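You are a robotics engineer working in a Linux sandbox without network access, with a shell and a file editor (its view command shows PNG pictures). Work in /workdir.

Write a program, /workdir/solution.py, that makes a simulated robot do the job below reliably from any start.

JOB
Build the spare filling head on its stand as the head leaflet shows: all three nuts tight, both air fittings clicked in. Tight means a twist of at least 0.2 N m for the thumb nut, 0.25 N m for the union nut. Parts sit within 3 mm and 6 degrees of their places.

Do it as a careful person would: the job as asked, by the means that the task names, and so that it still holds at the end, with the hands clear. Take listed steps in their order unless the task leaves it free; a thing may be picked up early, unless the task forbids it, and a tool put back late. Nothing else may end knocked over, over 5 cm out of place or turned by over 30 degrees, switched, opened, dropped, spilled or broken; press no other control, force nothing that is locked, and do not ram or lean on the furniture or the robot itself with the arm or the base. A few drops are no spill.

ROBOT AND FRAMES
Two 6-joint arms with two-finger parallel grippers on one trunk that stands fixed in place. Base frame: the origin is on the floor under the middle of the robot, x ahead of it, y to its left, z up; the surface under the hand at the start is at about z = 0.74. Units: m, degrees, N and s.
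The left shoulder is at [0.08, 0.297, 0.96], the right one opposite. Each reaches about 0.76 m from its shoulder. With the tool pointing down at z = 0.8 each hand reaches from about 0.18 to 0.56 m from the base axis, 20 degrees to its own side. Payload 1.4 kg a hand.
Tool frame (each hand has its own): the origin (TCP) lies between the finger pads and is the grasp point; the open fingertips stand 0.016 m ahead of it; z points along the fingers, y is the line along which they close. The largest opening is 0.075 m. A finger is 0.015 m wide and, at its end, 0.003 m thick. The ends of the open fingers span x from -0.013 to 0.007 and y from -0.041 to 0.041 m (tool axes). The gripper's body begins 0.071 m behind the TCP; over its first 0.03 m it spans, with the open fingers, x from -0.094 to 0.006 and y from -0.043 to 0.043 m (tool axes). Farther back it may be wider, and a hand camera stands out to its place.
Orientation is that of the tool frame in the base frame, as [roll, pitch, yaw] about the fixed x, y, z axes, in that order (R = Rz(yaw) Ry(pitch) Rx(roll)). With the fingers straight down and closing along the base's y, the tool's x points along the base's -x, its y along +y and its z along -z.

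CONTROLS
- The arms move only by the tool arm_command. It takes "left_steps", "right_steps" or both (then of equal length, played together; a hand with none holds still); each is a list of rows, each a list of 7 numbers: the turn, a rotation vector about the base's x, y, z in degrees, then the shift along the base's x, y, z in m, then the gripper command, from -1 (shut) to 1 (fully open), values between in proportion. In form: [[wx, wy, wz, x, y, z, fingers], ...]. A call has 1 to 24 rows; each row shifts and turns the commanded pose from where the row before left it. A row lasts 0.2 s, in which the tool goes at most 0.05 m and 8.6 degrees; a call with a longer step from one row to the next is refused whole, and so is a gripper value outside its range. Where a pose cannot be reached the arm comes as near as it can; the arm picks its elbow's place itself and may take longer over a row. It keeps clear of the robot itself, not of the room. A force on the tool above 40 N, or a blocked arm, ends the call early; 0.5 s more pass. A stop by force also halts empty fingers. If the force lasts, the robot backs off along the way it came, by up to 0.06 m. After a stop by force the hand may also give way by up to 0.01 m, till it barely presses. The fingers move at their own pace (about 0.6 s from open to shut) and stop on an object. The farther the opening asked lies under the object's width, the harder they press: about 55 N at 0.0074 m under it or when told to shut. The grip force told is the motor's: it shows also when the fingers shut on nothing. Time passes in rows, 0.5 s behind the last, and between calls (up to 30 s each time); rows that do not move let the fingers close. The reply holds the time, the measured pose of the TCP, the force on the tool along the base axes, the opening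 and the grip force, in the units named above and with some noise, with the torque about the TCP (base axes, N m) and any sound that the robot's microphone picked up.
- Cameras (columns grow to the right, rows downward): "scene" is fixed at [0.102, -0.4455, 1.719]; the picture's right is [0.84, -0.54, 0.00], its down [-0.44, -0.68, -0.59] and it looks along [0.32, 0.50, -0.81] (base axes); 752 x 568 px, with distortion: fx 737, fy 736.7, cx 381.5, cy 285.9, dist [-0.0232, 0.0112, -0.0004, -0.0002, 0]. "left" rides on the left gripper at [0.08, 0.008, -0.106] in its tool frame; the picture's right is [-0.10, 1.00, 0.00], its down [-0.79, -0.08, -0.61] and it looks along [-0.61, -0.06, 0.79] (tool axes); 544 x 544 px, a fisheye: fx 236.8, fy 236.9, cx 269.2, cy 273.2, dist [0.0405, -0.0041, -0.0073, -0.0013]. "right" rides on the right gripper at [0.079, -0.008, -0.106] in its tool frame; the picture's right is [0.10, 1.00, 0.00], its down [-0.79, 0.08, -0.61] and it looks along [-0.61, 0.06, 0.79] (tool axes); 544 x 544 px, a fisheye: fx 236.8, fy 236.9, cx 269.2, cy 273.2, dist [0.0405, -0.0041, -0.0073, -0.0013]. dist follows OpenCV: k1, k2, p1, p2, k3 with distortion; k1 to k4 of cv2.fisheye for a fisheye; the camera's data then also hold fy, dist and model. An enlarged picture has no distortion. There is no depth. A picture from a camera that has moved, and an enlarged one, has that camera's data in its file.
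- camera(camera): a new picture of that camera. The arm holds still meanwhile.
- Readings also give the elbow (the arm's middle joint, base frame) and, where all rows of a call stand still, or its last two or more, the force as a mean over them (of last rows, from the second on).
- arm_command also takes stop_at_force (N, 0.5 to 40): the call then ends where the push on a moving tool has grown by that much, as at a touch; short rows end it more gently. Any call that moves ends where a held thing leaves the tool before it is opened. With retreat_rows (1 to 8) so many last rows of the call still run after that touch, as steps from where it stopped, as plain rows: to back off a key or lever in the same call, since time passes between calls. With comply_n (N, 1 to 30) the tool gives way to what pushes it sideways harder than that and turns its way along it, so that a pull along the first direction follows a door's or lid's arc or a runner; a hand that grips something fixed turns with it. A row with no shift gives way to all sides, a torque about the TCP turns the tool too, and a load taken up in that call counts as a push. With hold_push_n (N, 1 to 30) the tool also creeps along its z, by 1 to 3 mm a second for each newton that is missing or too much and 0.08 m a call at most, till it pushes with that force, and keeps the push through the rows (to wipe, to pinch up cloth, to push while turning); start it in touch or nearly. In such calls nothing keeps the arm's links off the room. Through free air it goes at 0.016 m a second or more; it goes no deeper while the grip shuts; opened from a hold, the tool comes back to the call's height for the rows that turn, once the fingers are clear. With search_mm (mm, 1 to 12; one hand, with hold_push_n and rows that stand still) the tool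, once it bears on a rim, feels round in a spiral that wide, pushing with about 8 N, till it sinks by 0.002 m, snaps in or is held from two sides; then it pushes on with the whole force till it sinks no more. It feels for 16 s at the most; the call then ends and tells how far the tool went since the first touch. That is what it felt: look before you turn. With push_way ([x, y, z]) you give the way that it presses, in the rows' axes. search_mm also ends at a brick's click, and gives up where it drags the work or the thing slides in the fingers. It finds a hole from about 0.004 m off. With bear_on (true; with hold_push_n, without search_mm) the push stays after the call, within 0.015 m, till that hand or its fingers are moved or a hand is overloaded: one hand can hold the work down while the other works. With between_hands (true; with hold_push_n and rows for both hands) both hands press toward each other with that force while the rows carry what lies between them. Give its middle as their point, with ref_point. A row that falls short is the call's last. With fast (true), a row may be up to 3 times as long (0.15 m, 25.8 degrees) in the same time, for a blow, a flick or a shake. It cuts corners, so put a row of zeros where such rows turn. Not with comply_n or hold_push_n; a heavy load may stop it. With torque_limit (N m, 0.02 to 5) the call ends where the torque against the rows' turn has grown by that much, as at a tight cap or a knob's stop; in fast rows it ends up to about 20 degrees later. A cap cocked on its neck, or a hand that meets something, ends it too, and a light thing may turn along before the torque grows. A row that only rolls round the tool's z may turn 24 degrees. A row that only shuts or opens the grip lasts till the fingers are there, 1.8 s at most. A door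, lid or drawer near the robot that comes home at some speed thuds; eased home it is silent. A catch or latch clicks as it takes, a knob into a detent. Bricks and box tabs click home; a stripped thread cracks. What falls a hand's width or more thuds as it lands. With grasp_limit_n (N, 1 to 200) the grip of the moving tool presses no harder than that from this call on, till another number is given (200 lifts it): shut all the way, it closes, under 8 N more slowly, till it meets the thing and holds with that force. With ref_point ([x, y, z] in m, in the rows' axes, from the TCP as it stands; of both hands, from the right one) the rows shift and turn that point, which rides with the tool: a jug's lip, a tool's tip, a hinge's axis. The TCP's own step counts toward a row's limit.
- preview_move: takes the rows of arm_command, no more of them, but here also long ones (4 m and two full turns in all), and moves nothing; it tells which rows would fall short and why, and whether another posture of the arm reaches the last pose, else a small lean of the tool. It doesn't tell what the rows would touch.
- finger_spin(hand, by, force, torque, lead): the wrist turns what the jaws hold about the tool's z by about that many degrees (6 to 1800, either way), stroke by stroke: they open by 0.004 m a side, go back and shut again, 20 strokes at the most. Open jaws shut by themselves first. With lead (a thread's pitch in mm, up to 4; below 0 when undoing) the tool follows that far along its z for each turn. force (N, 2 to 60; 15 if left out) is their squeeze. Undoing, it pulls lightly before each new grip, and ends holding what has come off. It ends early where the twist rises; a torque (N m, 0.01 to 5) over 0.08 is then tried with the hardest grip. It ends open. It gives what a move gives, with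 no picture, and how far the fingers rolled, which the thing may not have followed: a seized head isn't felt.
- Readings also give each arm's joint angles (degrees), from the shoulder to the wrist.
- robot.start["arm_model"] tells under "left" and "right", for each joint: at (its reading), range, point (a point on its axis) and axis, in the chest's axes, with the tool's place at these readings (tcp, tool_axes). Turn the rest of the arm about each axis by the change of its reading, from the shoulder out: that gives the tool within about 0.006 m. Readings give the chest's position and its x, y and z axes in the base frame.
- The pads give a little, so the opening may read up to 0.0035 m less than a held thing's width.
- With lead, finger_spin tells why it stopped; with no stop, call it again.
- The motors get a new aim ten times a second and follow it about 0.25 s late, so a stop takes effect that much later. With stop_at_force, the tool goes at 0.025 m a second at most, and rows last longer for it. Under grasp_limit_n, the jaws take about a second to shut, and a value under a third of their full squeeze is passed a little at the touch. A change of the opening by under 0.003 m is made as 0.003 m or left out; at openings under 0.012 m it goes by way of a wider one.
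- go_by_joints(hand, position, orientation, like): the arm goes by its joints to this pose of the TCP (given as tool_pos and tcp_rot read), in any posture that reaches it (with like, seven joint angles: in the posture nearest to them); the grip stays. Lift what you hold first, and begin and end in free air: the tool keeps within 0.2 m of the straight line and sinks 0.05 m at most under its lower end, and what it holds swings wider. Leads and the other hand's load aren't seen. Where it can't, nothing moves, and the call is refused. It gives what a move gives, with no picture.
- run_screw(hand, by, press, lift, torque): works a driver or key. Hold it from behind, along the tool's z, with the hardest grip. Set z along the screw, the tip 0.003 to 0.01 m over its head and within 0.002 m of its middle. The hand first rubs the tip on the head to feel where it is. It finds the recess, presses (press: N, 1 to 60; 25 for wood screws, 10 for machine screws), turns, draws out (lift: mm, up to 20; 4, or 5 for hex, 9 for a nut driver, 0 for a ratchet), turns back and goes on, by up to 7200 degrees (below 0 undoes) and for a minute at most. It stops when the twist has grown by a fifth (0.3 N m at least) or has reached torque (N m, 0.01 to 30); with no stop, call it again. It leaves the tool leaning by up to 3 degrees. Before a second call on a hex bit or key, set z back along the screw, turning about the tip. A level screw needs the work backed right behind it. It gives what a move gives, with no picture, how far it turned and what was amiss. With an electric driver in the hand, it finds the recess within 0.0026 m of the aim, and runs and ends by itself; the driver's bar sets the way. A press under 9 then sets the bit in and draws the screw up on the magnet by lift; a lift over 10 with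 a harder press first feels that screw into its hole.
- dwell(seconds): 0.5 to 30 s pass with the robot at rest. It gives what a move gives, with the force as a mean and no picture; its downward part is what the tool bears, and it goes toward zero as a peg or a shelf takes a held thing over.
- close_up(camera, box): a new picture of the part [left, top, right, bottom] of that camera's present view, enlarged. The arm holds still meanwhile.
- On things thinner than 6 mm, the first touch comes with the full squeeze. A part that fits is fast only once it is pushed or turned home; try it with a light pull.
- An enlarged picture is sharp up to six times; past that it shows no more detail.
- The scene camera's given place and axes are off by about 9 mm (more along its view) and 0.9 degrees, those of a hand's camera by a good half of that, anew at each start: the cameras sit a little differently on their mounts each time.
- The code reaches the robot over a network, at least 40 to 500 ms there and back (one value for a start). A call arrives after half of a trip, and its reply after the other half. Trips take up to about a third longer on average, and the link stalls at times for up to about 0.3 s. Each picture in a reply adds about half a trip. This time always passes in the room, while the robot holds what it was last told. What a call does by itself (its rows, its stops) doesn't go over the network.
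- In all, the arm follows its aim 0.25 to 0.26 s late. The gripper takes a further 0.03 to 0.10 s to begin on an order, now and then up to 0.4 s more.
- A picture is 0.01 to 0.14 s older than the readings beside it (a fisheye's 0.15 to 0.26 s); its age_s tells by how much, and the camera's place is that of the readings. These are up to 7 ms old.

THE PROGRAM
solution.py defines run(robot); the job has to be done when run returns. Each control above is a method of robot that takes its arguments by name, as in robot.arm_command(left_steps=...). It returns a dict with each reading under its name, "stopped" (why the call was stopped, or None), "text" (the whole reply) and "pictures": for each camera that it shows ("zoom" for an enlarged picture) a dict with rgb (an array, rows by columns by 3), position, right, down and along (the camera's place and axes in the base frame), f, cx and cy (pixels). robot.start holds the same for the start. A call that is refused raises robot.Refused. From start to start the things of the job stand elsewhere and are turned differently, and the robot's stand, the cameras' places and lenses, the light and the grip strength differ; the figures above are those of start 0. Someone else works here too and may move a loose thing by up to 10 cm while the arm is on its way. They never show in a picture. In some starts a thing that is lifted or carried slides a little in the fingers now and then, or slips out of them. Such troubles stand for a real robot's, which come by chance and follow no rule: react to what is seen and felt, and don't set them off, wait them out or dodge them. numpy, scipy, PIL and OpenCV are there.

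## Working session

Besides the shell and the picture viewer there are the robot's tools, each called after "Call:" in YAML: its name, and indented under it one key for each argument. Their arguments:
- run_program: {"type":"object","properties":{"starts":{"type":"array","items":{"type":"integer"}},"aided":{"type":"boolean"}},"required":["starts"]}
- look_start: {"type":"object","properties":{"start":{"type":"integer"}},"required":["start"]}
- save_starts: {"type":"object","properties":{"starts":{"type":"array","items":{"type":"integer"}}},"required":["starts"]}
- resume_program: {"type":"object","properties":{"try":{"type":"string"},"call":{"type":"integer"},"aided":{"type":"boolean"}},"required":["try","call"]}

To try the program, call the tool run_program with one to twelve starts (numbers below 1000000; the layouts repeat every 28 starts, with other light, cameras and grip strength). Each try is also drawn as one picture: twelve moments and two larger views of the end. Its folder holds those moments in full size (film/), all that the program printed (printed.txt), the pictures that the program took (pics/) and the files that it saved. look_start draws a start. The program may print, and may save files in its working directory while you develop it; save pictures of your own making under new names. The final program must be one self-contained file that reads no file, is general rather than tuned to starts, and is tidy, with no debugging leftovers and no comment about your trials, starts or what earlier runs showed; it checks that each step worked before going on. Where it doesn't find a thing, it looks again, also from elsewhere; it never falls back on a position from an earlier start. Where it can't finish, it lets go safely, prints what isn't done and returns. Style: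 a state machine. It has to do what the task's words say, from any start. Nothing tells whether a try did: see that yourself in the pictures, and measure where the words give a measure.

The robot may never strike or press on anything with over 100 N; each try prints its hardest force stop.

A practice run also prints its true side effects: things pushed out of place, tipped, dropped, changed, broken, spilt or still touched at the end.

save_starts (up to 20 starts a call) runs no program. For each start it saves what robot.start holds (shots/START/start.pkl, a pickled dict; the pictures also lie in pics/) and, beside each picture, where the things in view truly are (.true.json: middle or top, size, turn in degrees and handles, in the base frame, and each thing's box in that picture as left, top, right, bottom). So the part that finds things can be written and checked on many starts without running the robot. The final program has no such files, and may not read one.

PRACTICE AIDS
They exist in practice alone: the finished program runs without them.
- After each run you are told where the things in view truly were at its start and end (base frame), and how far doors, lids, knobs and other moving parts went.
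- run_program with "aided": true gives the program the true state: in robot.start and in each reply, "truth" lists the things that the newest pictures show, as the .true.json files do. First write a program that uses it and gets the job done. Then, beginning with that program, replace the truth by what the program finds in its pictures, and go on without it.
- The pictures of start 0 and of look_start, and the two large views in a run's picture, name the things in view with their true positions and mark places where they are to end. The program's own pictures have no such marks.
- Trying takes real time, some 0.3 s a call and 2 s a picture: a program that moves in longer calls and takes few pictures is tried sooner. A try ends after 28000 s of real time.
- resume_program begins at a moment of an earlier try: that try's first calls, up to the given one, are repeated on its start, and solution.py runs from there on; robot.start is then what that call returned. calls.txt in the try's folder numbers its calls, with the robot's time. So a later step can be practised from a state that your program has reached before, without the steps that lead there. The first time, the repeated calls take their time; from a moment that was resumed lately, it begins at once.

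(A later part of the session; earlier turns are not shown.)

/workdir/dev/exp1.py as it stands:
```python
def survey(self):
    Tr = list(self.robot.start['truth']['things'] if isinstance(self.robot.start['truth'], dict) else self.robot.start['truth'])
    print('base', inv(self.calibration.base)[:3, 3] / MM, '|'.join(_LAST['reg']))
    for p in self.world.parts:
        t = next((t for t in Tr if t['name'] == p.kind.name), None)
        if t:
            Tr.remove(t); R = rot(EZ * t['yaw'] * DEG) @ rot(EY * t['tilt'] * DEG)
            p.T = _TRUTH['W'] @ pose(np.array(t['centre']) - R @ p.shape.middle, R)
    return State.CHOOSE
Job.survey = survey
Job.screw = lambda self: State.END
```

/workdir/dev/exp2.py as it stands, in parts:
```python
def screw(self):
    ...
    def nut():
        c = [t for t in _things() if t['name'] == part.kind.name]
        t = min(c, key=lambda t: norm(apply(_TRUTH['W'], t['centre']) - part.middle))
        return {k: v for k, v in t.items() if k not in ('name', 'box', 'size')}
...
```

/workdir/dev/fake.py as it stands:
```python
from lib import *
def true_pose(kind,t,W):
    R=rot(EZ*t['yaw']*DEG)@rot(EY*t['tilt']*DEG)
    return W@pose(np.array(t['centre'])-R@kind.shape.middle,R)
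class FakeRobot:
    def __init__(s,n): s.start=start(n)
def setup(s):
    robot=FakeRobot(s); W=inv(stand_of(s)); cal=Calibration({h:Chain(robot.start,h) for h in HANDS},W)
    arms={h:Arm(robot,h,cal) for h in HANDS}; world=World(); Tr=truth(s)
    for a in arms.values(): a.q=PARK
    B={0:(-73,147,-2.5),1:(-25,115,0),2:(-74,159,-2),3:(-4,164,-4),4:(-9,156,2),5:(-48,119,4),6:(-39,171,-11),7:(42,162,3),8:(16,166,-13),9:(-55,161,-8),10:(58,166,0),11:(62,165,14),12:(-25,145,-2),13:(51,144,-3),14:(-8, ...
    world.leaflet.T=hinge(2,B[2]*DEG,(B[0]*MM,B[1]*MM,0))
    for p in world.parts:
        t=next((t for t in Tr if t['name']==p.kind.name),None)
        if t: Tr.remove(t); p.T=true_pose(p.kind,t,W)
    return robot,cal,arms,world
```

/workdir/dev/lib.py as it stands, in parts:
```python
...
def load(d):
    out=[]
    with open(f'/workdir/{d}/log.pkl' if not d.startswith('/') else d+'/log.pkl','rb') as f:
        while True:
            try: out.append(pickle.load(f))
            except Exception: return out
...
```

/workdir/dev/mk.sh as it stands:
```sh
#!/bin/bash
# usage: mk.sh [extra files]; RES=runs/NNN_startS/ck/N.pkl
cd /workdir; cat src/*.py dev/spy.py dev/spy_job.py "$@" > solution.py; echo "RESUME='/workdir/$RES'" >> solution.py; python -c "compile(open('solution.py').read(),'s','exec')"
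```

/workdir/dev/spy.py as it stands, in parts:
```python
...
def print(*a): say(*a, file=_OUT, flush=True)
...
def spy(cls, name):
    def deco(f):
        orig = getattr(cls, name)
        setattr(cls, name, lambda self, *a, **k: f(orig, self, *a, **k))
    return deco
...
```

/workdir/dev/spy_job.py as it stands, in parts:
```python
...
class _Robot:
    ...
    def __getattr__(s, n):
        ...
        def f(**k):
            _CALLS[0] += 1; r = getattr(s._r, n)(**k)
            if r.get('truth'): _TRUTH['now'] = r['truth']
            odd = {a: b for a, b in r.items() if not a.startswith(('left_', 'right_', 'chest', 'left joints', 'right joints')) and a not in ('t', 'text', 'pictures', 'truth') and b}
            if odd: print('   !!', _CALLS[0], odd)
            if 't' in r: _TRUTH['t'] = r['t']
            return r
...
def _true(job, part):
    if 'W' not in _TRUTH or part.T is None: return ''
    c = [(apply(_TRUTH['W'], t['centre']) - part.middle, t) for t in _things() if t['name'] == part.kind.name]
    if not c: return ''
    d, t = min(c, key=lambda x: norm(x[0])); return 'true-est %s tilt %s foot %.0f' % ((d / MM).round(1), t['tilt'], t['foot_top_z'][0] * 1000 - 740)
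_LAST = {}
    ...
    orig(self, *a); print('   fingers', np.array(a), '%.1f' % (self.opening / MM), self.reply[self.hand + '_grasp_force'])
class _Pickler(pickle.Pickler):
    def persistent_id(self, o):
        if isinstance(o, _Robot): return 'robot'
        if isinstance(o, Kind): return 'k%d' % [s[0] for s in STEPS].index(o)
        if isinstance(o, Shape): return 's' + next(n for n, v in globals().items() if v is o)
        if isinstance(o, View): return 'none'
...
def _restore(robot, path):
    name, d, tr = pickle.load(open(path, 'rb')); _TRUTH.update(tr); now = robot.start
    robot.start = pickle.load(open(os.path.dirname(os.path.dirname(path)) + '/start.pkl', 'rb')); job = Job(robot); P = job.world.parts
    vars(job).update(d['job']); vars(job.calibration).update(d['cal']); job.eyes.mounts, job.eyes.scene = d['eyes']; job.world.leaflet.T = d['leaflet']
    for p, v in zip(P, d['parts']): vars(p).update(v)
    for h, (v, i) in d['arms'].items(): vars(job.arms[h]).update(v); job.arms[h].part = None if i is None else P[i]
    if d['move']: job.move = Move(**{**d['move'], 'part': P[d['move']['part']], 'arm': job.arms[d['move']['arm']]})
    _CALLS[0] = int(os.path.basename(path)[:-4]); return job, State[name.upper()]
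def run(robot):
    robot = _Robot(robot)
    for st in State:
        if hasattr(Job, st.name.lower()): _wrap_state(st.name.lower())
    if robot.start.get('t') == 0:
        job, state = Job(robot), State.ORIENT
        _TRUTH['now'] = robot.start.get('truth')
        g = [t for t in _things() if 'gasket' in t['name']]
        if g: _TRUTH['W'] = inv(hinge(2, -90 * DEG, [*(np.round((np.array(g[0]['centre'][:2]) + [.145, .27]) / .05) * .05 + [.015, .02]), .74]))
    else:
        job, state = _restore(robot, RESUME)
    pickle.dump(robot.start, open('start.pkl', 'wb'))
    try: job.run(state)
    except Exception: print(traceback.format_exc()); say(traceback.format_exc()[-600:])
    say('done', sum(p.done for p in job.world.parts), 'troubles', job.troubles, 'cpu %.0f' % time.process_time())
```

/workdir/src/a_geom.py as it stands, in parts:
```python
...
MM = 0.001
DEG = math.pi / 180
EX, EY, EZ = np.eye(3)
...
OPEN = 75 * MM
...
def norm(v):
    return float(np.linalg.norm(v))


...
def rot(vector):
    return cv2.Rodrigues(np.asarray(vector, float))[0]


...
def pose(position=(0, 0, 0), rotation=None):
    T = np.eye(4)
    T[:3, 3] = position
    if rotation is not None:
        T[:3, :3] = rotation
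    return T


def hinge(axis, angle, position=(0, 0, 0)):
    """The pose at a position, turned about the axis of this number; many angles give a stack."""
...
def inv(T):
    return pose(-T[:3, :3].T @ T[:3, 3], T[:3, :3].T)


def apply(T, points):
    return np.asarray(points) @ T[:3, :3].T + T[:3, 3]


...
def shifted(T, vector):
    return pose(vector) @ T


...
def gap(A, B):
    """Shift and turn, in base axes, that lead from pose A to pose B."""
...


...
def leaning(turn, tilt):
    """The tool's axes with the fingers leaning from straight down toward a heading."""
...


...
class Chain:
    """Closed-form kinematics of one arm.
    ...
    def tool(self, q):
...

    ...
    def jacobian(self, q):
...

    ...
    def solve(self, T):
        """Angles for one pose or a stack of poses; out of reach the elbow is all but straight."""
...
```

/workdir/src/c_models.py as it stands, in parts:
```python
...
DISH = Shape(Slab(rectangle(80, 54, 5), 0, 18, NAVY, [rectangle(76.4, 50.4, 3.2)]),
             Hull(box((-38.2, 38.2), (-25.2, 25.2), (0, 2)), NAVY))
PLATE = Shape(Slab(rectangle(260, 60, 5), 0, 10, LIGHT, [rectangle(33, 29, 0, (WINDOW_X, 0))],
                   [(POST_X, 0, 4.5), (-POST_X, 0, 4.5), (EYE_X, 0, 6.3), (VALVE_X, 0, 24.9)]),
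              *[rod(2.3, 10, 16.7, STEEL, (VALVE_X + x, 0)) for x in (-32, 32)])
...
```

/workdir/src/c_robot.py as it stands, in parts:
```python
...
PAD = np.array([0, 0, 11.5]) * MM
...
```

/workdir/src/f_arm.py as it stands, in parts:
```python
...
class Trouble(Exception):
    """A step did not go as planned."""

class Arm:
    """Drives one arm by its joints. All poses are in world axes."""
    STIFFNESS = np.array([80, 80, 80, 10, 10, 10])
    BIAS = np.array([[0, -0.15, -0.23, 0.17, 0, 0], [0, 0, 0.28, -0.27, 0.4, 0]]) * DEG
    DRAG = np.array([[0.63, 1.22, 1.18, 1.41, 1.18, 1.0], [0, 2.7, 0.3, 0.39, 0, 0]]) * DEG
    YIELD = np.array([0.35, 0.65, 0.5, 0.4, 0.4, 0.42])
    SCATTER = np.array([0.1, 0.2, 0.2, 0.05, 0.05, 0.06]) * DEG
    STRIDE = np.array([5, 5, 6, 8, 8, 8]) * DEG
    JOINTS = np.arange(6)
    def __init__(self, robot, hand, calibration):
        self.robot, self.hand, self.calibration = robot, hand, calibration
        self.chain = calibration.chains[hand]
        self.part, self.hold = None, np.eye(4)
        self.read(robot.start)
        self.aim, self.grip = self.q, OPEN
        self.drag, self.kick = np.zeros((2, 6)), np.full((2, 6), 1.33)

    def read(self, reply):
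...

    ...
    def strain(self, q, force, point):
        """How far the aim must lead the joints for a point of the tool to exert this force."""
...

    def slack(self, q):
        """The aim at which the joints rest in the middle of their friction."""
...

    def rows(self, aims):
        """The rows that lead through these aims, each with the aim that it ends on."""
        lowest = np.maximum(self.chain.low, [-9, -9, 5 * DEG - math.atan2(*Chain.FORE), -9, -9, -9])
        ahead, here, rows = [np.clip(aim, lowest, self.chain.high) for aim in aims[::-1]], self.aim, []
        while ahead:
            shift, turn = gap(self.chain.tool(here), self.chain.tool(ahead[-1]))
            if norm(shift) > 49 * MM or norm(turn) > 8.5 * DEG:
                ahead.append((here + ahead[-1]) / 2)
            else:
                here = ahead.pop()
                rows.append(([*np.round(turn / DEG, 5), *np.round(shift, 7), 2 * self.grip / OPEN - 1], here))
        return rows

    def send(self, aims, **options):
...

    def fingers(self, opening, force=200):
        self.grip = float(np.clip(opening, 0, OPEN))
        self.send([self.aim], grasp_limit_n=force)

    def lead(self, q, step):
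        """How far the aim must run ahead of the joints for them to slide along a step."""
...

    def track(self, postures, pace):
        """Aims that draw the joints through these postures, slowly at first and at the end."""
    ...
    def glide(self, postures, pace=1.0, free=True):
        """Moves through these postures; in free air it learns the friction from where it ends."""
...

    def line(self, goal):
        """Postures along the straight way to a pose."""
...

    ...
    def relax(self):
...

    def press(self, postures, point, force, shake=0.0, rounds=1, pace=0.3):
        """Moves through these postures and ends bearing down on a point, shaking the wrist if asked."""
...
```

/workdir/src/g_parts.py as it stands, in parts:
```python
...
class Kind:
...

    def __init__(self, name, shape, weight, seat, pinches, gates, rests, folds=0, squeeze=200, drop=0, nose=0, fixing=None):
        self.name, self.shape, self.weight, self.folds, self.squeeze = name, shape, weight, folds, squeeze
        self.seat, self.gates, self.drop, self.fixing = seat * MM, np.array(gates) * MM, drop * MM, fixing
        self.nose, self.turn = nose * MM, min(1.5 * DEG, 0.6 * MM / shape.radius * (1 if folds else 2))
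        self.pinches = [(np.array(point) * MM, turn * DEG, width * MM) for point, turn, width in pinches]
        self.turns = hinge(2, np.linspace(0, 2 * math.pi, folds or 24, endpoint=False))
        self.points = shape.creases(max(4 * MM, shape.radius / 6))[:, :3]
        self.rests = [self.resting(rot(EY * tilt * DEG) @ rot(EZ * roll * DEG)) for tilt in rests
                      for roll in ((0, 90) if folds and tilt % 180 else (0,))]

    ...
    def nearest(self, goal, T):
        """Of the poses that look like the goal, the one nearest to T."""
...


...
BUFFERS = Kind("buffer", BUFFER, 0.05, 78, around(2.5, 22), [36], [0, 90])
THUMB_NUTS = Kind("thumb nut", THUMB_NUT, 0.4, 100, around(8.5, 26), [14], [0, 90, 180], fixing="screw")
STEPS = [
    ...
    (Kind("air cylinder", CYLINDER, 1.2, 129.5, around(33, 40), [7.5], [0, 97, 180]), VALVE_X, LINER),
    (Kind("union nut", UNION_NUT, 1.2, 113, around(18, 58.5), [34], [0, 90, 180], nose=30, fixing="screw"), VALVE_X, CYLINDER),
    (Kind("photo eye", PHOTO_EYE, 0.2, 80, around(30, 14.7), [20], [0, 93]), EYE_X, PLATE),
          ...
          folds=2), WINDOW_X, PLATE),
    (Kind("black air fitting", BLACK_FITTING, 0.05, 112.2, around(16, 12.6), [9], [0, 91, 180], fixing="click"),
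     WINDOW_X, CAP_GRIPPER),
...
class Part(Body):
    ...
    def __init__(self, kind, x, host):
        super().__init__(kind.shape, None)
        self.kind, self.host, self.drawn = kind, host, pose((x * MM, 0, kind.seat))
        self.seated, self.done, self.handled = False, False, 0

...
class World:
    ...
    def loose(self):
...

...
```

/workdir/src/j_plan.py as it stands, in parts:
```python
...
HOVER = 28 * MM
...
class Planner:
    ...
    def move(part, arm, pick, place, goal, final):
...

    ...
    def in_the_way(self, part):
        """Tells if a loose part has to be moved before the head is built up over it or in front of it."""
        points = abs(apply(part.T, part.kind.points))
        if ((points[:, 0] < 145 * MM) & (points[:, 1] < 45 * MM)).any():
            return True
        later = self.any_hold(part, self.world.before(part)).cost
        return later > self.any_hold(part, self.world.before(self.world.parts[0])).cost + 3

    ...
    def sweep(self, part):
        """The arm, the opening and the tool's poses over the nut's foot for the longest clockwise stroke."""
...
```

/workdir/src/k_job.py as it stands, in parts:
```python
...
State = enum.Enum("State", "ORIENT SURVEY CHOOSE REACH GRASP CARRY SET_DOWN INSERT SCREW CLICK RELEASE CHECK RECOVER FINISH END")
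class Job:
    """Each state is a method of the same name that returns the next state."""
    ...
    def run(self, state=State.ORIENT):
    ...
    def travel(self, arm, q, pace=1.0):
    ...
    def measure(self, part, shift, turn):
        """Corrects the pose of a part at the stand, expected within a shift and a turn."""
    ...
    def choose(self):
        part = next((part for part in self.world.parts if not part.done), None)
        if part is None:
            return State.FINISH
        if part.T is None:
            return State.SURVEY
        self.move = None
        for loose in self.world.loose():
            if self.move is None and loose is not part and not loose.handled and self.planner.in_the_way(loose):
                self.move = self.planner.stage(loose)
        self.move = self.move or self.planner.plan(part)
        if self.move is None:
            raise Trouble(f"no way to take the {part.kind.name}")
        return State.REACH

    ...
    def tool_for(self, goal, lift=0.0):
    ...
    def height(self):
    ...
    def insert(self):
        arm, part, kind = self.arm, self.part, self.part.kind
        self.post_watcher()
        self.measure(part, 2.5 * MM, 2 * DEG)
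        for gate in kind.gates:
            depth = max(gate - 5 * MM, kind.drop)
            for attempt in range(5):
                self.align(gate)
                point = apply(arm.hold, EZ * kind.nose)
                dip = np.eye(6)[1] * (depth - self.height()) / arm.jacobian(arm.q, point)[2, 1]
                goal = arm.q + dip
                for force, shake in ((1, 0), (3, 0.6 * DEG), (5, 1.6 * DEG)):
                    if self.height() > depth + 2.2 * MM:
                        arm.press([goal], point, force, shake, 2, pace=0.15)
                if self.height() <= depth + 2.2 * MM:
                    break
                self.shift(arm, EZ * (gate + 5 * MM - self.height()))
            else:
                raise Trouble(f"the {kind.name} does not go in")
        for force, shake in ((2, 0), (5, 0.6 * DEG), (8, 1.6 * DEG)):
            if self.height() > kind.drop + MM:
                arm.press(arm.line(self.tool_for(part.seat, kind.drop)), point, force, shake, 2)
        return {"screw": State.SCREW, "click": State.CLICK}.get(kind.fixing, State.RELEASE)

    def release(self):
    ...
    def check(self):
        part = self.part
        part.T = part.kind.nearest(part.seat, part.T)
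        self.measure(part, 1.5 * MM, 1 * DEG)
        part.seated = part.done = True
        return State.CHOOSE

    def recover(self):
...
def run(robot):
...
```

Call:
resume_program:
  try: "013_start0"
  call: 365
  aided: true

```text
start 0: the program ran to its end; ended at 682 s after 108 calls; force stops 0; side effects: none; picture: runs/014_start0/film.png
truly, at the start (base frame, m): drip dish middle [0.557, -0.096, 0.749], turned 171.0 degrees; buffer middle [0.402, 0.273, 0.746], turned -84.0 degrees; buffer middle [0.493, 0.273, 0.746], turned 1.0 degrees; carrier plate middle [0.313, 0.089, 0.748], turned -92.0 degrees; valve body middle [0.429, -0.318, 0.779], turned 57.0 degrees; nozzle liner middle [0.53, 0.497, 0.791], turned -167.0 degrees; valve stem middle [0.285, 0.477, 0.789], turned -171.0 degrees; valve spring middle [0.448, -0.021, 0.753], turned -109.0 degrees; valve gasket middle [0.355, -0.17, 0.75], turned -90.0 degrees; air cylinder middle [0.547, -0.222, 0.764], turned 103.0 degrees; cap gripper middle [0.585, 0.17, 0.78], turned -110.0 degrees; photo eye middle [0.382, 0.212, 0.763], turned -123.0 degrees; thumb nut middle [0.42, 0.085, 0.75], turned -170.0 degrees; thumb nut middle [0.436, 0.173, 0.75], turned -118.0 degrees; union nut middle [0.621, -0.345, 0.757], turned -31.0 degrees; blue air fitting middle [0.431, 0.22, 0.748], turned -166.0 degrees
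truly, at the end (base frame, m): drip dish middle [0.514, 0.085, 0.757], turned -90.0 degrees; buffer middle [0.515, 0.235, 0.824], turned -89.0 degrees; buffer middle [0.515, 0.004, 0.824], turned -118.0 degrees; carrier plate middle [0.516, 0.12, 0.838], turned -90.0 degrees; valve body middle [0.429, -0.318, 0.779], turned 57.0 degrees; nozzle liner middle [0.53, 0.497, 0.791], turned -167.0 degrees; valve stem middle [0.285, 0.477, 0.789], turned -171.0 degrees; valve spring middle [0.448, -0.021, 0.753], turned -109.0 degrees; valve gasket middle [0.355, -0.17, 0.75], turned -90.0 degrees; air cylinder middle [0.547, -0.222, 0.764], turned 103.0 degrees; cap gripper middle [0.585, 0.17, 0.78], turned -110.0 degrees; photo eye middle [0.382, 0.212, 0.763], turned -123.0 degrees; thumb nut middle [0.515, 0.235, 0.85], turned -164.0 degrees; thumb nut middle [0.436, 0.173, 0.75], turned -118.0 degrees; union nut middle [0.621, -0.345, 0.757], turned -31.0 degrees; blue air fitting middle [0.431, 0.22, 0.748], turned -166.0 degrees
done 4 troubles 1 cpu 2
```

```bash
cd /workdir; grep -v "fingers \[0.05\]" runs/014_start0/dev.txt | sed -e "s/'centre'//; s/'foot_top_z'//; s/  */ /g" | cut -c1-330 | head -70
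```

```text
SCREW call 365 t 417.9 cpu 1
RELEASE call 365 t 417.9 cpu 1
 fingers [0.04] 36.7 0.1
 measure #1 l 0.61/569 1.0mm 0.2°|r 0.69/1327 3.3mm 0.5°|s 0.70/1013 1.7mm 0.2° sup 0.79/392 moved [-0.71 -0.07 0.16] [ 0.4 0.13 -0.04] off [-0.3 0.23 6.76] [ 0.62 0.2 -0. ] true-est [ 0.3 -0.1 0.3] tilt 0 foot 107
sweep left 18 10.000000000000012
0 start [-0.08 1.9 3.13] {: [0.515, 0.235, 0.857], 'yaw': -178.0, 'tilt': 0, : [0.847, 0.867]}
 fingers [ 0 15] 25.2 15.1
0 end [ 1.75 -0.27 2.03] [-0.15 -0.21 0.3 ] M [0.04, -0.07, 0.07] F [-6.7, 0.4, 2.0] tau [-0.29 3.09 0.18 0.1 -0.2 0.27] fric [-0.86 2.5 -1.53 0.22 -0.22 0.19] step [-0.01 0.01 -0.01 0.18 -0.05 1.01] {: [0.515, 0.235, 0.856], 'yaw': 12.0, 'tilt': 0, : [0.846, 0.866]}
1 start [0.04 2.02 4.13] {: [0.515, 0.235, 0.856], 'yaw': 12.0, 'tilt': 0, : [0.846, 0.866]}
 fingers [ 0 15] 25.2 15.8
1 end [ 1.61 -0.26 2.82] [-0.11 -0.32 0.27] M [0.04, -0.01, 0.14] F [-7.5, 0.8, 2.4] tau [-0.36 3.23 0.19 0.08 -0.18 0.26] fric [-0.86 2.5 -1.53 0.21 -0.22 0.19] step [-0.01 0.01 -0.01 0.18 -0.05 1.01] {: [0.515, 0.235, 0.856], 'yaw': -157.0, 'tilt': 0, : [0.846, 0.866]}
2 start [0.23 2.39 3.76] {: [0.515, 0.235, 0.856], 'yaw': -157.0, 'tilt': 0, : [0.846, 0.866]}
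 fingers [ 0 15] 25.2 15.2
2 end [1.27 0.09 2.64] [-0.59 -0.05 0.34] M [0.05, -0.21, 0.11] F [-8.9, 1.9, 1.0] tau [-0.34 2.09 2.17 -0.13 -0.22 0.27] fric [-0.86 2.5 -1.53 0.19 -0.22 0.19] step [-0.01 0.01 -0.01 0.18 -0.05 1.01] {: [0.515, 0.235, 0.855], 'yaw': 35.0, 'tilt': 0, : [0.845, 0.865]}
3 start [-0.01 4.03 3.92] {: [0.515, 0.235, 0.855], 'yaw': 35.0, 'tilt': 0, : [0.845, 0.865]}
 fingers [ 0 15] 25.2 13.7
3 end [ 1.11 -0.04 2.51] [-0.33 -0.16 0.48] M [0.05, -0.08, 0.07] F [-4.9, -0.2, 3.6] tau [-0.4 2.7 1.03 -0.02 -0.21 0.29] fric [-0.86 2.5 -1.53 0.18 -0.22 0.19] step [-0.01 0.01 -0.01 0.18 -0.05 1.01] {: [0.515, 0.235, 0.855], 'yaw': -134.0, 'tilt': 0, : [0.845, 0.865]}
4 start [0.63 3.85 3.33] {: [0.515, 0.235, 0.855], 'yaw': -134.0, 'tilt': 0, : [0.845, 0.865]}
 fingers [ 0 15] 25.2 15.5
4 end [ 0.97 -0.07 1.75] [-0.42 0.03 0.36] M [0.08, -0.08, 0.07] F [-5.9, 1.9, 2.4] tau [-0.33 2.46 1.2 -0.05 -0.24 0.28] fric [-0.86 2.5 -1.53 0.16 -0.22 0.19] step [-0.01 0.01 -0.01 0.18 -0.05 1.01] {: [0.515, 0.235, 0.854], 'yaw': 57.0, 'tilt': 0, : [0.844, 0.864]}
5 start [1.23 4.21 3.89] {: [0.515, 0.235, 0.854], 'yaw': 57.0, 'tilt': 0, : [0.844, 0.864]}
 fingers [ 0 15] 25.2 15.9
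5 end [ 0.39 -0.05 2.64] [-0.58 0.19 0.27] M [0.05, -0.12, 0.08] F [-5.1, 2.0, 4.1] tau [-0.36 2.17 2. -0.17 -0.26 0.26] fric [-0.86 2.5 -1.53 0.15 -0.22 0.19] step [-0.01 0.01 -0.01 0.18 -0.05 1.01] {: [0.515, 0.235, 0.854], 'yaw': -111.0, 'tilt': 0, : [0.843, 0.864]}
6 start [1.04 4.87 4.29] {: [0.515, 0.235, 0.854], 'yaw': -111.0, 'tilt': 0, : [0.844, 0.864]}
 fingers [ 0 15] 25.2 14.9
6 end [0.6 0.05 2.95] [-0.36 0.24 0.24] M [0.07, -0.11, 0.06] F [-6.1, 2.0, 1.7] tau [-0.29 2.52 1.45 -0.12 -0.27 0.26] fric [-0.86 2.5 -1.53 0.13 -0.22 0.19] step [-0.01 0.01 -0.01 0.18 -0.05 1.01] {: [0.515, 0.235, 0.853], 'yaw': 80.0, 'tilt': 0, : [0.843, 0.863]}
7 start [1.12 6.15 4.94] {: [0.515, 0.235, 0.853], 'yaw': 80.0, 'tilt': 0, : [0.843, 0.863]}
 fingers [ 0 15] 25.2 15.1
7 end [0.44 0.13 3.6 ] [-0.66 0.07 0.69] M [0.07, -0.05, 0.13] F [-6.3, 0.8, 2.3] tau [-0.43 1.99 2.62 -0.25 -0.24 0.32] fric [-0.86 2.51 -1.53 0.12 -0.22 0.19] step [-0.01 0.01 -0.01 0.18 -0.05 1.01] {: [0.515, 0.235, 0.852], 'yaw': -88.0, 'tilt': 0, : [0.842, 0.862]}
8 start [2.05 7.89 4.83] {: [0.515, 0.235, 0.852], 'yaw': -88.0, 'tilt': 0, : [0.842, 0.862]}
 fingers [ 0 15] 25.2 14.6
8 end [0.75 0.38 3.72] [-0.81 0.2 0.39] M [0.08, -0.14, 0.08] F [-8.4, 1.0, 1.7] tau [-0.33 1.53 3.48 -0.35 -0.25 0.28] fric [-0.86 2.51 -1.53 0.1 -0.22 0.19] step [-0.01 0.01 -0.01 0.18 -0.05 1.01] {: [0.515, 0.235, 0.852], 'yaw': 103.0, 'tilt': 0, : [0.842, 0.862]}
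9 start [2.32 7.06 5.13] {: [0.515, 0.235, 0.852], 'yaw': 103.0, 'tilt': 0, : [0.842, 0.862]}
 fingers [ 0 15] 25.2 15.1
9 end [0.19 0.16 3.8 ] [-0.8 0.21 0.52] M [0.03, -0.02, 0.1] F [-5.8, 1.5, 3.4] tau [-0.41 1.68 3.22 -0.35 -0.26 0.29] fric [-0.86 2.51 -1.53 0.08 -0.22 0.19] step [-0.01 0.01 -0.01 0.18 -0.05 1.01] {: [0.515, 0.235, 0.851], 'yaw': -66.0, 'tilt': 0, : [0.841, 0.861]}
10 start [2.41 9.08 6.09] {: [0.515, 0.235, 0.851], 'yaw': -66.0, 'tilt': 0, : [0.841, 0.861]}
 fingers [ 0 15] 25.2 14.6
10 end [0.36 0.33 4.32] [-0.95 0.25 0.6 ] M [0.08, -0.1, 0.05] F [-6.9, 1.6, 1.0] tau [-0.38 1.32 4.05 -0.45 -0.26 0.31] fric [-0.86 2.51 -1.53 0.07 -0.22 0.19] step [-0.01 0.01 -0.01 0.18 -0.05 1.01] {: [0.515, 0.235, 0.851], 'yaw': 127.0, 'tilt': 0, : [0.841, 0.861]}
11 start [2.98 9.01 6.26] {: [0.515, 0.235, 0.851], 'yaw': 126.0, 'tilt': 0, : [0.841, 0.861]}
 fingers [ 0 15] 24.8 13.8
11 end [-0.12 0.19 4.9 ] [-0.9 0.32 0.62] M [0.07, -0.07, 0.06] F [-8.9, 2.6, 2.1] tau [-0.42 1.48 3.92 -0.46 -0.27 0.31] fric [-0.86 2.51 -1.53 0.05 -0.22 0.19] step [-0.01 0.01 -0.01 0.18 -0.05 1.01] {: [0.515, 0.235, 0.85], 'yaw': -41.0, 'tilt': 0, : [0.84, 0.86]}
12 start [2.21 9.94 6.12] {: [0.515, 0.235, 0.85], 'yaw': -41.0, 'tilt': 0, : [0.84, 0.86]}
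 fingers [ 0 15] 25.2 14.4
12 end [4.49 0.42 2.66] [-1.05 -0.42 1.39] M [0.06, -0.08, 0.19] F [-2.8, 0.9, 3.3] tau [-0.05 0.99 4.15 -0.41 -0.15 0.5 ] fric [-0.86 2.51 -1.53 0.04 -0.22 0.19] step [-0.01 0.01 -0.01 0.18 -0.05 1.01] {: [0.515, 0.235, 0.85], 'yaw': -163.0, 'tilt': 0, : [0.84, 0.86]}
13 start [2.27 9.86 5.94] {: [0.515, 0.235, 0.85], 'yaw': -163.0, 'tilt': 0, : [0.84, 0.86]}
 fingers [ 0 15] 25.2 14.9
 !! 470 {'stopped': 'stopped in row 12 (left hand): the held thing left the tool; the commanded pose is now the measured one', 'stopped in row 12 (left hand)': 'the held thing left the tool; the commanded pose is now the measured one'}
SCREW: the left arm stopped: stopped in row 12 (left hand): the held thing left the tool; the commanded pose is now the measured one
RECOVER call 470 t 672.3 cpu 2
FINISH call 470 t 672.3 cpu 2
```

```bash
cd /workdir && cat > dev/t.py <<'EOF'
from lib import *
L=load('runs/014_start0')
S=[x for x in L if x[0]=='send']
for x in S:
    if x[1]=='glide': print(x[1], (x[6]/DEG).round(1), 'q-aim',((x[6]-x[5][-1])/DEG).round(2), x[7]['left_wrist_force'])
print()
for x in S[-11:-4]: print(x[1], len(x[5]), (x[6]/DEG).round(1), 'q-aim',((x[6]-x[5][-1])/DEG).round(2), x[7]['left_wrist_force'], x[7]['t'])
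x=[x for x in S if x[1]=='glide'][-1]; print((x[5]/DEG).round(1))
EOF
python dev/t.py
```

```text
glide [ -8.6  36.6 -15.6  51.8   0.3   3.5] q-aim [ 0.04  0.42 -0.32  0.21  0.02 -0.02] [1.1, 0.1, -0.1]
glide [ -7.4  50.6 -40.9  82.8  12.7 -88.4] q-aim [ 0.07  0.7  -1.2   0.55  0.05  0.15] [-1.8, 0.2, -1.4]
glide [ -7.4  49.9 -33.6  75.9  12.7 -88.7] q-aim [-0.    0.1  -0.4   0.08  0.03 -0.15] [-0.7, 0.5, -0.3]
glide [ -7.5  50.3 -34.5  76.6  12.8 -88.2] q-aim [-0.06  0.53 -1.29  0.73  0.15  0.33] [2.7, -0.4, 0.2]
glide [ -7.5  50.2 -34.   76.   12.8 -88.1] q-aim [-0.08  0.36 -0.91  0.29  0.14  0.45] [-1.2, 0.4, 0.1]
glide [ -7.5  50.6 -34.7  76.3  12.9 -88.3] q-aim [-0.06  0.78 -1.72  0.64  0.23  0.22] [4.3, -0.2, 2.0]
glide [ -7.6  50.5 -34.4  76.   12.9 -88.5] q-aim [-0.14  0.73 -1.48  0.48  0.23  0.03] [5.4, 0.1, 1.2]
glide [ -7.6  50.7 -34.6  76.1  12.8 -88.3] q-aim [-0.17  0.86 -1.84  0.67  0.14  0.22] [1.6, -0.9, -0.3]
glide [ -7.6  50.8 -34.8  76.1  12.8 -88.5] q-aim [-0.15  0.96 -2.11  0.8   0.18  0.03] [-2.8, 0.7, 0.1]
glide [ -7.6  51.1 -35.4  76.3  12.8 -88.5] q-aim [-0.14  1.24 -2.78  1.1   0.17  0.01] [-2.3, 0.0, -1.3]
glide [ -7.6  51.4 -35.9  76.3  12.7 -88.4] q-aim [-0.19  1.59 -3.39  1.15  0.06  0.1 ] [-3.0, 0.5, -1.0]
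glide [ -7.7  51.3 -35.6  76.2  12.8 -88.6] q-aim [-0.24  1.44 -3.18  1.22  0.1  -0.09] [-2.0, -0.1, -0.5]
glide [ -7.6  51.6 -36.3  76.3  12.7 -88.6] q-aim [-0.22  1.75 -3.96  1.43  0.07 -0.05] [1.7, -0.6, 0.0]
glide [ -7.8  51.7 -36.4  76.4  13.  -88.5] q-aim [-0.38  1.83 -4.17  1.6   0.36  0.01] [-3.2, 1.2, -1.9]
glide [ -7.7  52.1 -37.   76.6  12.9 -88.5] q-aim [-0.25  2.21 -4.83  1.96  0.27  0.03] [2.5, -0.3, 0.2]
glide [ -7.7  51.8 -36.3  76.1  12.9 -88.8] q-aim [-0.24  1.93 -4.26  1.55  0.22 -0.26] [3.4, -0.1, 1.3]
glide [  0.5 -39.6  35.   74.5   0.1   0.1] q-aim [ 0.47  0.57  0.24 -0.59  0.11  0.12] [0.8, -0.1, -1.4]
glide [ -0.7 -40.4  35.2  74.6   0.4  -0.3] q-aim [-0.7  -0.26  0.41 -0.46  0.41 -0.29] [-0.1, -0.8, -1.1]

fingers 1 [-10.2  51.7 -37.4  77.1  -7.5  77.9] q-aim [ 0.12  0.91 -2.56  1.13  0.17  0.1 ] [-4.9, 1.7, -2.0] 638.0
glide 29 [ -7.7  52.1 -37.   76.6  12.9 -88.5] q-aim [-0.25  2.21 -4.83  1.96  0.27  0.03] [2.5, -0.3, 0.2] 645.0
fingers 1 [ -7.7  52.1 -36.7  78.6  12.9 -88.5] q-aim [-0.28  2.26 -4.55  3.91  0.27  0.04] [0.4, -0.8, 0.6] 647.5
screw 28 [-10.5  51.3 -34.7  75.3  -8.3  76.7] q-aim [ 0.03 -0.56 -2.74  2.18  0.89 -2.85] [-2.8, 0.9, 3.3] 654.2
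relax 1 [-10.5  51.9 -36.   76.4  -8.3  76.8] q-aim [ 0.03  0.8  -1.1   0.91  0.1   0.05] [-10.4, 1.5, -5.1] 655.0
fingers 1 [-10.5  52.  -37.5  76.5  -8.3  76.7] q-aim [ 0.04  0.85 -2.58  0.99  0.08  0.01] [-2.6, 1.0, -1.2] 655.9
glide 29 [ -7.7  51.8 -36.3  76.1  12.9 -88.8] q-aim [-0.24  1.93 -4.26  1.55  0.22 -0.26] [3.4, -0.1, 1.3] 662.9
[[ 18.    1.5  35.7   4.7  17.  -14.9]
 [ 17.   -0.8  35.6   8.6  16.  -14. ]
 [ 15.   -5.3  35.3  16.3  14.1 -12.3]
 [ 13.   -9.9  35.1  24.   12.2 -10.6]
 [ 11.  -14.4  34.8  31.6  10.2  -8.9]
 [  9.  -18.9  34.6  39.3   8.3  -7.2]
 [  7.  -23.5  34.4  47.    6.3  -5.5]
 [  5.  -28.   34.1  54.7   4.4  -3.7]
 [  3.1 -32.5  33.9  62.4   2.4  -2. ]
 [  1.1 -37.   33.6  70.1   0.5  -0.3]
 [ -0.1 -39.7  33.5  74.7  -0.7   0.7]
 [ -0.5 -40.7  33.4  76.2  -1.1   1.1]
 [ -0.6 -40.9  33.4  76.6  -1.2   1.2]
 [  0.  -40.2  34.8  75.1   0.    0. ]]
```

```bash
cd /workdir && ls runs/014_start0 && cat > dev/exp3.py <<'EOF'
def orient(self):
    arm = self.arms['left']
    def probe(tag):
        es = []
        for s in (1, -1, 1, -1):
            arm.send([q0 + s * 4 * DEG] * 2 + [q0 + s * 2 * DEG, q0 + s * DEG, q0, q0]); es.append(arm.q - q0)
        e = np.mean(es, 0); tw = arm.chain.jacobian(q0) @ e
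        say(tag, e / DEG, tw[:3] / MM, tw[3:] / DEG)
    foot = pose((-0.115, 0, 0.17))
    grip = pose(EZ * 0.014, leaning(0, 20 * DEG)) @ pose(-PAD)
    postures = arm.solve(foot @ hinge(2, np.arange(170, -1, -10) * DEG) @ grip)
    q0 = postures[9]
    arm.glide([q0]); probe('start'); probe('again')
    for k in range(6):
        arm.fingers(0.02, 15); arm.fingers(0.048)
    probe('fingers')
    for k in range(6):
        arm.glide(list(postures[10:])); arm.glide(list(postures[-2::-1])); arm.glide(list(postures[1:10]))
    probe('strokes')
    for k in range(6):
        arm.send(list(np.linspace(q0, q0 + [0, 0.3 * DEG, 0, 0, 0, 0], 24))); arm.send([q0])
    probe('tiny')
    for k in range(6):
        arm.send(list(np.linspace(q0, q0 + [0, 0.1 * DEG, 0, 0, 0, 0], 24))); arm.send([q0])
    probe('tinier')
    return State.END
Job.orient = orient
EOF
dev/mk.sh dev/exp1.py dev/exp3.py
```

```text
calls.txt
ck
dev.txt
film
film.png
log.pkl
ov
pics
printed.txt
solution.py
start.pkl
```

Call:
run_program:
  starts: [0]
  aided: true

```text
start 0: the program ran to its end; ended at 236 s after 85 calls; force stops 0; side effects: none; picture: runs/015_start0/film.png
truly, at the start (base frame, m): drip dish middle [0.557, -0.096, 0.749], turned 171.0 degrees; buffer middle [0.402, 0.273, 0.746], turned -84.0 degrees; buffer middle [0.493, 0.273, 0.746], turned 1.0 degrees; carrier plate middle [0.313, 0.089, 0.748], turned -92.0 degrees; valve body middle [0.429, -0.318, 0.779], turned 57.0 degrees; nozzle liner middle [0.53, 0.497, 0.791], turned -167.0 degrees; valve stem middle [0.285, 0.477, 0.789], turned -171.0 degrees; valve spring middle [0.448, -0.021, 0.753], turned -109.0 degrees; valve gasket middle [0.355, -0.17, 0.75], turned -90.0 degrees; air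 cylinder middle [0.547, -0.222, 0.764], turned 103.0 degrees; cap gripper middle [0.585, 0.17, 0.78], turned -110.0 degrees; photo eye middle [0.382, 0.212, 0.763], turned -123.0 degrees; thumb nut middle [0.42, 0.085, 0.75], turned -170.0 degrees; thumb nut middle [0.436, 0.173, 0.75], turned -118.0 degrees; union nut middle [0.621, -0.345, 0.757], turned -31.0 degrees; blue air fitting middle [0.431, 0.22, 0.748], turned -166.0 degrees
truly, at the end (base frame, m): drip dish middle [0.557, -0.096, 0.749], turned 171.0 degrees; buffer middle [0.402, 0.273, 0.746], turned -84.0 degrees; buffer middle [0.493, 0.273, 0.746], turned 1.0 degrees; carrier plate middle [0.313, 0.089, 0.748], turned -92.0 degrees; valve body middle [0.429, -0.318, 0.779], turned 57.0 degrees; nozzle liner middle [0.53, 0.497, 0.791], turned -167.0 degrees; valve stem middle [0.285, 0.477, 0.789], turned -171.0 degrees; valve spring middle [0.448, -0.021, 0.753], turned -109.0 degrees; valve gasket middle [0.355, -0.17, 0.75], turned -90.0 degrees; air cylinder middle [0.547, -0.222, 0.764], turned 103.0 degrees; cap gripper middle [0.585, 0.17, 0.78], turned -110.0 degrees; photo eye middle [0.382, 0.212, 0.763], turned -123.0 degrees; thumb nut middle [0.42, 0.085, 0.75], turned -170.0 degrees; thumb nut middle [0.436, 0.173, 0.75], turned -118.0 degrees; union nut middle [0.621, -0.345, 0.757], turned -31.0 degrees; blue air fitting middle [0.431, 0.22, 0.748], turned -166.0 degrees
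start [ 0.06  0.1   0.36 -0.13 -0.12 -0.01] [-1.04  0.24 -2.51] [-0.07  0.35  0.02]
again [-0.09  0.19  0.51 -0.23  0.03 -0.25] [-1.4  -0.64 -3.92] [0.01 0.48 0.15]
fingers [-0.08  0.17  0.41 -0.18  0.03 -0.06] [-1.14 -0.4  -3.27] [ 0.07  0.39 -0.01]
strokes [-0.09  0.82 -0.   -0.25 -0.13 -0.17] [ 0.53 -1.3  -6.12] [-0.1   0.59  0.03]
tiny [ 0.11  0.23  1.29 -1.34 -0.41 -0.07] [ 0.   -0.38 -7.41] [-0.38  0.23  0.03]
tinier [-0.03 -0.7   1.5  -1.34 -0.24 -0.15] [-0.62 -0.99 -1.37] [-0.35 -0.49  0.03]
done 0 troubles 0 cpu 1
```

```bash
cd /workdir && python - <<'EOF'
p='src/f_arm.py'; s=open(p).read()
a=s.index('    def rows(self, aims):'); b=s.index('    def fingers(self')
s=s[:a]+'''    def anchor(self):
        """Takes note that the arm is now aimed at where it is."""
        self.aim, self.commanded = self.q, self.chain.tool(self.q)

    def rows(self, aims):
        """The rows that lead through these aims, each with the aim and the commanded pose that it ends on."""
        lowest = np.maximum(self.chain.low, [-9, -9, 5 * DEG - math.atan2(*Chain.FORE), -9, -9, -9])
        ahead = [np.clip(aim, lowest, self.chain.high) for aim in aims[::-1]]
        here, T, rows = self.aim, self.commanded, []
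        while ahead:
            shift, turn = gap(T, self.chain.tool(ahead[-1]))
            if norm(shift) > 49 * MM or norm(turn) > 8.5 * DEG:
                ahead.append((here + ahead[-1]) / 2)
            else:
                shift, turn = shift.round(4), (turn / DEG).round(2)
                here, T = ahead.pop(), pose(T[:3, 3] + shift, rot(turn * DEG) @ T[:3, :3])
                rows.append(([*map(float, (*turn, *shift)), 2 * self.grip / OPEN - 1], here, T))
        return rows

    def send(self, aims, **options):
        rows = self.rows(aims)
        for batch in np.array_split(np.arange(len(rows)), math.ceil(len(rows) / 24)):
            self.read(self.robot.arm_command(**{self.hand + "_steps": [rows[index][0] for index in batch]}, **options))
            self.aim, self.commanded = rows[batch[-1]][1:]
            if self.reply["stopped"]:
                self.anchor()
                raise Trouble(f"the {self.hand} arm stopped: {self.reply['stopped']}")
            if any("out of reach" in key for key in self.reply):
                self.retake()
                raise Trouble(f"the {self.hand} arm fell short")

    def retake(self):
        """Aims the arm at where it is, so that its aim is known again."""
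        self.anchor()
        position, orientation, angles = (self.reply[self.hand + key] for key in ("_tool_pos", "_tcp_rot", "_joint angles"))
        self.read(self.robot.go_by_joints(hand=self.hand, position=position, orientation=orientation, like=angles))

'''+s[b:]
s=s.replace('''        self.aim, self.grip = self.q, OPEN
''','''        self.anchor()
        self.grip = OPEN
''')
s=s.replace("2 * self.grip / OPEN - 1], here, T))","float(2 * self.grip / OPEN - 1)], here, T))")
open(p,'w').write(s)
p='dev/spy_job.py'; s=open(p).read()
s=s.replace("job.arms[h].part = None if i is None else P[i]\n","job.arms[h].part = None if i is None else P[i]; job.arms[h].commanded = v.get('commanded', job.arms[h].chain.tool(v['aim']))\n")
open(p,'w').write(s)
EOF
grep -n "anchor\|commanded" src/f_arm.py dev/spy_job.py | cut -c1-150
```

```text
src/f_arm.py:26:        self.anchor()
src/f_arm.py:67:    def anchor(self):
src/f_arm.py:69:        self.aim, self.commanded = self.q, self.chain.tool(self.q)
src/f_arm.py:72:        """The rows that lead through these aims, each with the aim and the commanded pose that it ends on."""
src/f_arm.py:75:        here, T, rows = self.aim, self.commanded, []
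src/f_arm.py:90:            self.aim, self.commanded = rows[batch[-1]][1:]
src/f_arm.py:92:                self.anchor()
src/f_arm.py:100:        self.anchor()
dev/spy_job.py:90:    for h, (v, i) in d['arms'].items(): vars(job.arms[h]).update(v); job.arms[h].part = None if i is None else P[i]; job.arms[h].com
```

```bash
cd /workdir && python - <<'EOF'
p='src/f_arm.py'; s=open(p).read()
s+='''
    def stroke(self, postures, point, force, torque):
        """Turns a nut through these postures, bearing down on it; tells if it met this torque."""
        aims = [aim + self.strain(aim, -EZ * force, point) for aim in self.track(postures[1:], 1.0)]
        try:
            self.send(aims, torque_limit=torque)
        except Stop:
            return True
        way = postures[-1] - postures[-2]
        lag = self.aim - self.slack(self.q) - self.lead(self.q, way)
        return self.STIFFNESS * lag @ way > torque * norm(self.jacobian(self.q, point)[3:] @ way)

    def wrench(self, point, torque):
        """Twists clockwise about the upright through a point; tells if the tool stalled at this torque."""
        for _ in range(12):
            before, J = self.T, self.jacobian(self.q, point)
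            way = np.linalg.solve(J, [0, 0, 0, 0, 0, -1])
            ahead = way * torque / (self.STIFFNESS @ way ** 2)
            self.send([self.slack(self.q) + self.lead(self.q, ahead) + ahead] * 2)
            if -gap(before, self.T)[1][2] < 0.15 * torque / (self.STIFFNESS @ way ** 2):
                return True
        return False
'''
s=s.replace('''class Arm:''','''class Stop(Trouble):
    """The robot ended a move early."""


class Arm:''').replace('raise Trouble(f"the {self.hand} arm stopped','raise Stop(f"the {self.hand} arm stopped')
open(p,'w').write(s)

p='src/g_parts.py'; s=open(p).read()
s=s.replace("drop=0, nose=0, fixing=None):","drop=0, nose=0,\n                 thread=(0, 0), click=False):")
s=s.replace("self.seat, self.gates, self.drop, self.fixing = seat * MM, np.array(gates) * MM, drop * MM, fixing","self.seat, self.gates, self.drop, self.click = seat * MM, np.array(gates) * MM, drop * MM, click\n        self.thread, self.pitch = np.array(thread) * MM")
s=s.replace('[0, 90, 180], fixing="screw")','[0, 90, 180], thread=(7, 1.25))').replace('nose=30, fixing="screw")','nose=30, thread=(8, 2))').replace('fixing="click"','click=True')
s=s.replace("self.seated, self.done, self.handled = False, False, 0","self.seated, self.firm, self.done, self.handled = False, not (kind.thread or kind.click), False, 0")
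open(p,'w').write(s)

p='src/k_job.py'; s=open(p).read()
s=s.replace('''            if self.height() > kind.drop + MM:
                arm.press(arm.line(self.tool_for(part.seat, kind.drop)), point, force, shake, 2)
        return {"screw": State.SCREW, "click": State.CLICK}.get(kind.fixing, State.RELEASE)
''','''            if self.height() > kind.drop + kind.thread + MM:
                arm.press(arm.line(self.tool_for(part.seat, kind.drop + kind.thread)), point, force, shake, 2)
        return State.CLICK if kind.click else State.RELEASE

    def screw(self):
        part, kind = self.part, self.part.kind
        arm, opening, tools = self.planner.sweep(part)
        self.move.arm, arm.grip = arm, opening
        foot, point = shifted(part.seat, EZ * max(self.height(), 0)), inv(tools[0])[:3, 3]
        self.travel(arm, arm.solve(shifted(foot @ tools[0], EZ * HOVER)))
        arm.glide(arm.line(foot @ tools[0]), 0.25)
        turns = (len(tools) - 1) / 36
        for _ in range(math.ceil((kind.thread / kind.pitch + 2) / turns)):
            postures = arm.solve(foot @ tools)
            arm.fingers(0, 0.8 / self.move.width + 3)
            if arm.stroke(postures, point, 4, 0.2):
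                arm.fingers(0)
                part.firm = arm.opening > self.move.width - 4 * MM and arm.wrench(point, 0.55)
            arm.relax()
            arm.fingers(opening)
            if part.firm:
                self.shift(arm, EZ * HOVER, 0.25)
                return State.CHECK
            reached = abs(postures - arm.q).sum(1).argmin()
            foot[2, 3] = max(foot[2, 3] - kind.pitch * reached / 36, kind.seat)
            arm.glide(list(arm.solve(foot @ tools[max(reached - 1, 0)::-1])))
        raise Trouble(f"the {kind.name} does not come tight")
''')
s=s.replace('''        part.T = part.kind.nearest(part.seat, part.T)
        self.measure(part, 1.5 * MM, 1 * DEG)
        part.seated = part.done = True
        return State.CHOOSE
''','''        part.T = part.kind.nearest(shifted(part.seat, EZ * part.kind.thread * (not part.firm)), part.T)
        self.measure(part, 1.5 * MM, 1 * DEG)
        part.seated, part.done = True, part.firm
        return State.CHOOSE if part.firm else State.SCREW
''')
open(p,'w').write(s)
p='dev/exp1.py'; s=open(p).read()
s=s.replace("Job.screw = lambda self: State.END","Job.click = lambda self: State.END")
open(p,'w').write(s)
p='dev/spy_job.py'; s=open(p).read()
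s=s.replace('''class _Pickler''','''@spy(Arm, 'stroke')
def _(orig, self, postures, *a):
    r = orig(self, postures, *a); print('   stroke', r, abs(postures - self.q).sum(1).argmin(), 'M', self.reply[self.hand + '_moment'][2], _true(_LAST['job'], _LAST['job'].part)); return r
@spy(Arm, 'wrench')
def _(orig, self, *a):
    T = self.T; n = _CALLS[0]; r = orig(self, *a); print('   wrench', r, _CALLS[0] - n, gap(T, self.T)[1] / DEG, 'M', self.reply[self.hand + '_moment'], _true(_LAST['job'], _LAST['job'].part)); return r
class _Pickler''')
s=s.replace("return 'true-est %s tilt %s foot %.0f' % ((d / MM).round(1), t['tilt'], t['foot_top_z'][0] * 1000 - 740)","return 'true-est %s tilt %s yaw %.0f foot %.0f' % ((d / MM).round(1), t['tilt'], t['yaw'], t['foot_top_z'][0] * 1000 - 740)")
s=s.replace("    try: job.run(state)","    _LAST['job'] = job\n    try: job.run(state)")
s=s.replace("and a not in ('t', 'text', 'pictures', 'truth') and b}","and a not in ('t', 'text', 'pictures', 'truth') and not a.startswith('stopped in') and b}")
open(p,'w').write(s)
EOF
cat > dev/t.py <<'EOF'
from fake import *
robot,cal,arms,world=setup(0); P=Planner(arms,cal,world)
for p in world.parts[:2]:
    print(p.middle/MM, P.in_the_way(p))
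EOF
python dev/t.py; grep -n "^RELEASE\|^INSERT\|^CHOOSE" runs/013_start0/dev.txt | tail -4
```

```text
[-153. -113.    6.] False
[-153.  -22.    6.] True
112:INSERT call 314 t 356.8 cpu 26
118:RELEASE call 331 t 374.0 cpu 28
122:CHOOSE call 337 t 377.9 cpu 28
131:INSERT call 346 t 395.5 cpu 31
```

```bash
cd /workdir && python - <<'EOF'
p='src/j_plan.py'; s=open(p).read()
s=s.replace('''        points = abs(apply(part.T, part.kind.points))
        if ((points[:, 0] < 145 * MM) & (points[:, 1] < 45 * MM)).any():
''','''        points = abs(apply(part.T, part.kind.points))
        if ((points[:, 0] < 134 * MM) & (points[:, 1] < 42 * MM)).any():
''')
open(p,'w').write(s)
p='src/k_job.py'; s=open(p).read()
s=s.replace('''        for loose in self.world.loose():
            if self.move is None''','''        for loose in self.world.loose() if part.shape in (DISH, PLATE) else ():
            if self.move is None''')
open(p,'w').write(s)
EOF
cat > dev/exp2.py <<'EOF'
_r0 = _restore
def _restore(robot, path):
    job, st = _r0(robot, path)
    return job, State.RELEASE if st is State.SCREW and job.arm.part else st
@spy(Job, 'check')
def _(orig, self):
    try: return orig(self)
    except Trouble as t:
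        print('IGNORED', t); p = self.part; p.seated, p.done = True, p.firm
        return State.CHOOSE if p.firm else State.SCREW
EOF
RES=runs/013_start0/ck/365.pkl dev/mk.sh dev/exp1.py dev/exp2.py
```

```text
(no output)
```

Call:
resume_program:
  try: "013_start0"
  call: 365
  aided: true

```text
start 0: the program ran to its end; ended at 721 s after 129 calls; force stops 0; side effects: none; picture: runs/016_start0/film.png
truly, at the start (base frame, m): drip dish middle [0.557, -0.096, 0.749], turned 171.0 degrees; buffer middle [0.402, 0.273, 0.746], turned -84.0 degrees; buffer middle [0.493, 0.273, 0.746], turned 1.0 degrees; carrier plate middle [0.313, 0.089, 0.748], turned -92.0 degrees; valve body middle [0.429, -0.318, 0.779], turned 57.0 degrees; nozzle liner middle [0.53, 0.497, 0.791], turned -167.0 degrees; valve stem middle [0.285, 0.477, 0.789], turned -171.0 degrees; valve spring middle [0.448, -0.021, 0.753], turned -109.0 degrees; valve gasket middle [0.355, -0.17, 0.75], turned -90.0 degrees; air cylinder middle [0.547, -0.222, 0.764], turned 103.0 degrees; cap gripper middle [0.585, 0.17, 0.78], turned -110.0 degrees; photo eye middle [0.382, 0.212, 0.763], turned -123.0 degrees; thumb nut middle [0.42, 0.085, 0.75], turned -170.0 degrees; thumb nut middle [0.436, 0.173, 0.75], turned -118.0 degrees; union nut middle [0.621, -0.345, 0.757], turned -31.0 degrees; blue air fitting middle [0.431, 0.22, 0.748], turned -166.0 degrees
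truly, at the end (base frame, m): drip dish middle [0.514, 0.085, 0.757], turned -90.0 degrees; carrier plate middle [0.516, 0.12, 0.838], turned -90.0 degrees; valve body middle [0.429, -0.318, 0.779], turned 57.0 degrees; nozzle liner middle [0.53, 0.497, 0.791], turned -167.0 degrees; valve stem middle [0.285, 0.477, 0.789], turned -171.0 degrees; valve spring middle [0.448, -0.021, 0.753], turned -109.0 degrees; valve gasket middle [0.355, -0.17, 0.75], turned -90.0 degrees; air cylinder middle [0.547, -0.222, 0.764], turned 103.0 degrees; cap gripper middle [0.585, 0.17, 0.78], turned -110.0 degrees; photo eye middle [0.382, 0.212, 0.763], turned -123.0 degrees; thumb nut middle [0.515, 0.235, 0.85], turned -168.0 degrees; thumb nut middle [0.438, 0.075, 0.75], turned 109.0 degrees; union nut middle [0.621, -0.345, 0.757], turned -31.0 degrees; blue air fitting middle [0.431, 0.22, 0.748], turned -166.0 degrees; black air fitting middle [0.321, 0.339, 0.747], turned 47.0 degrees; tap plunger middle [0.375, -0.465, 0.758], turned -90.0 degrees
done 5 troubles 1 cpu 3
```

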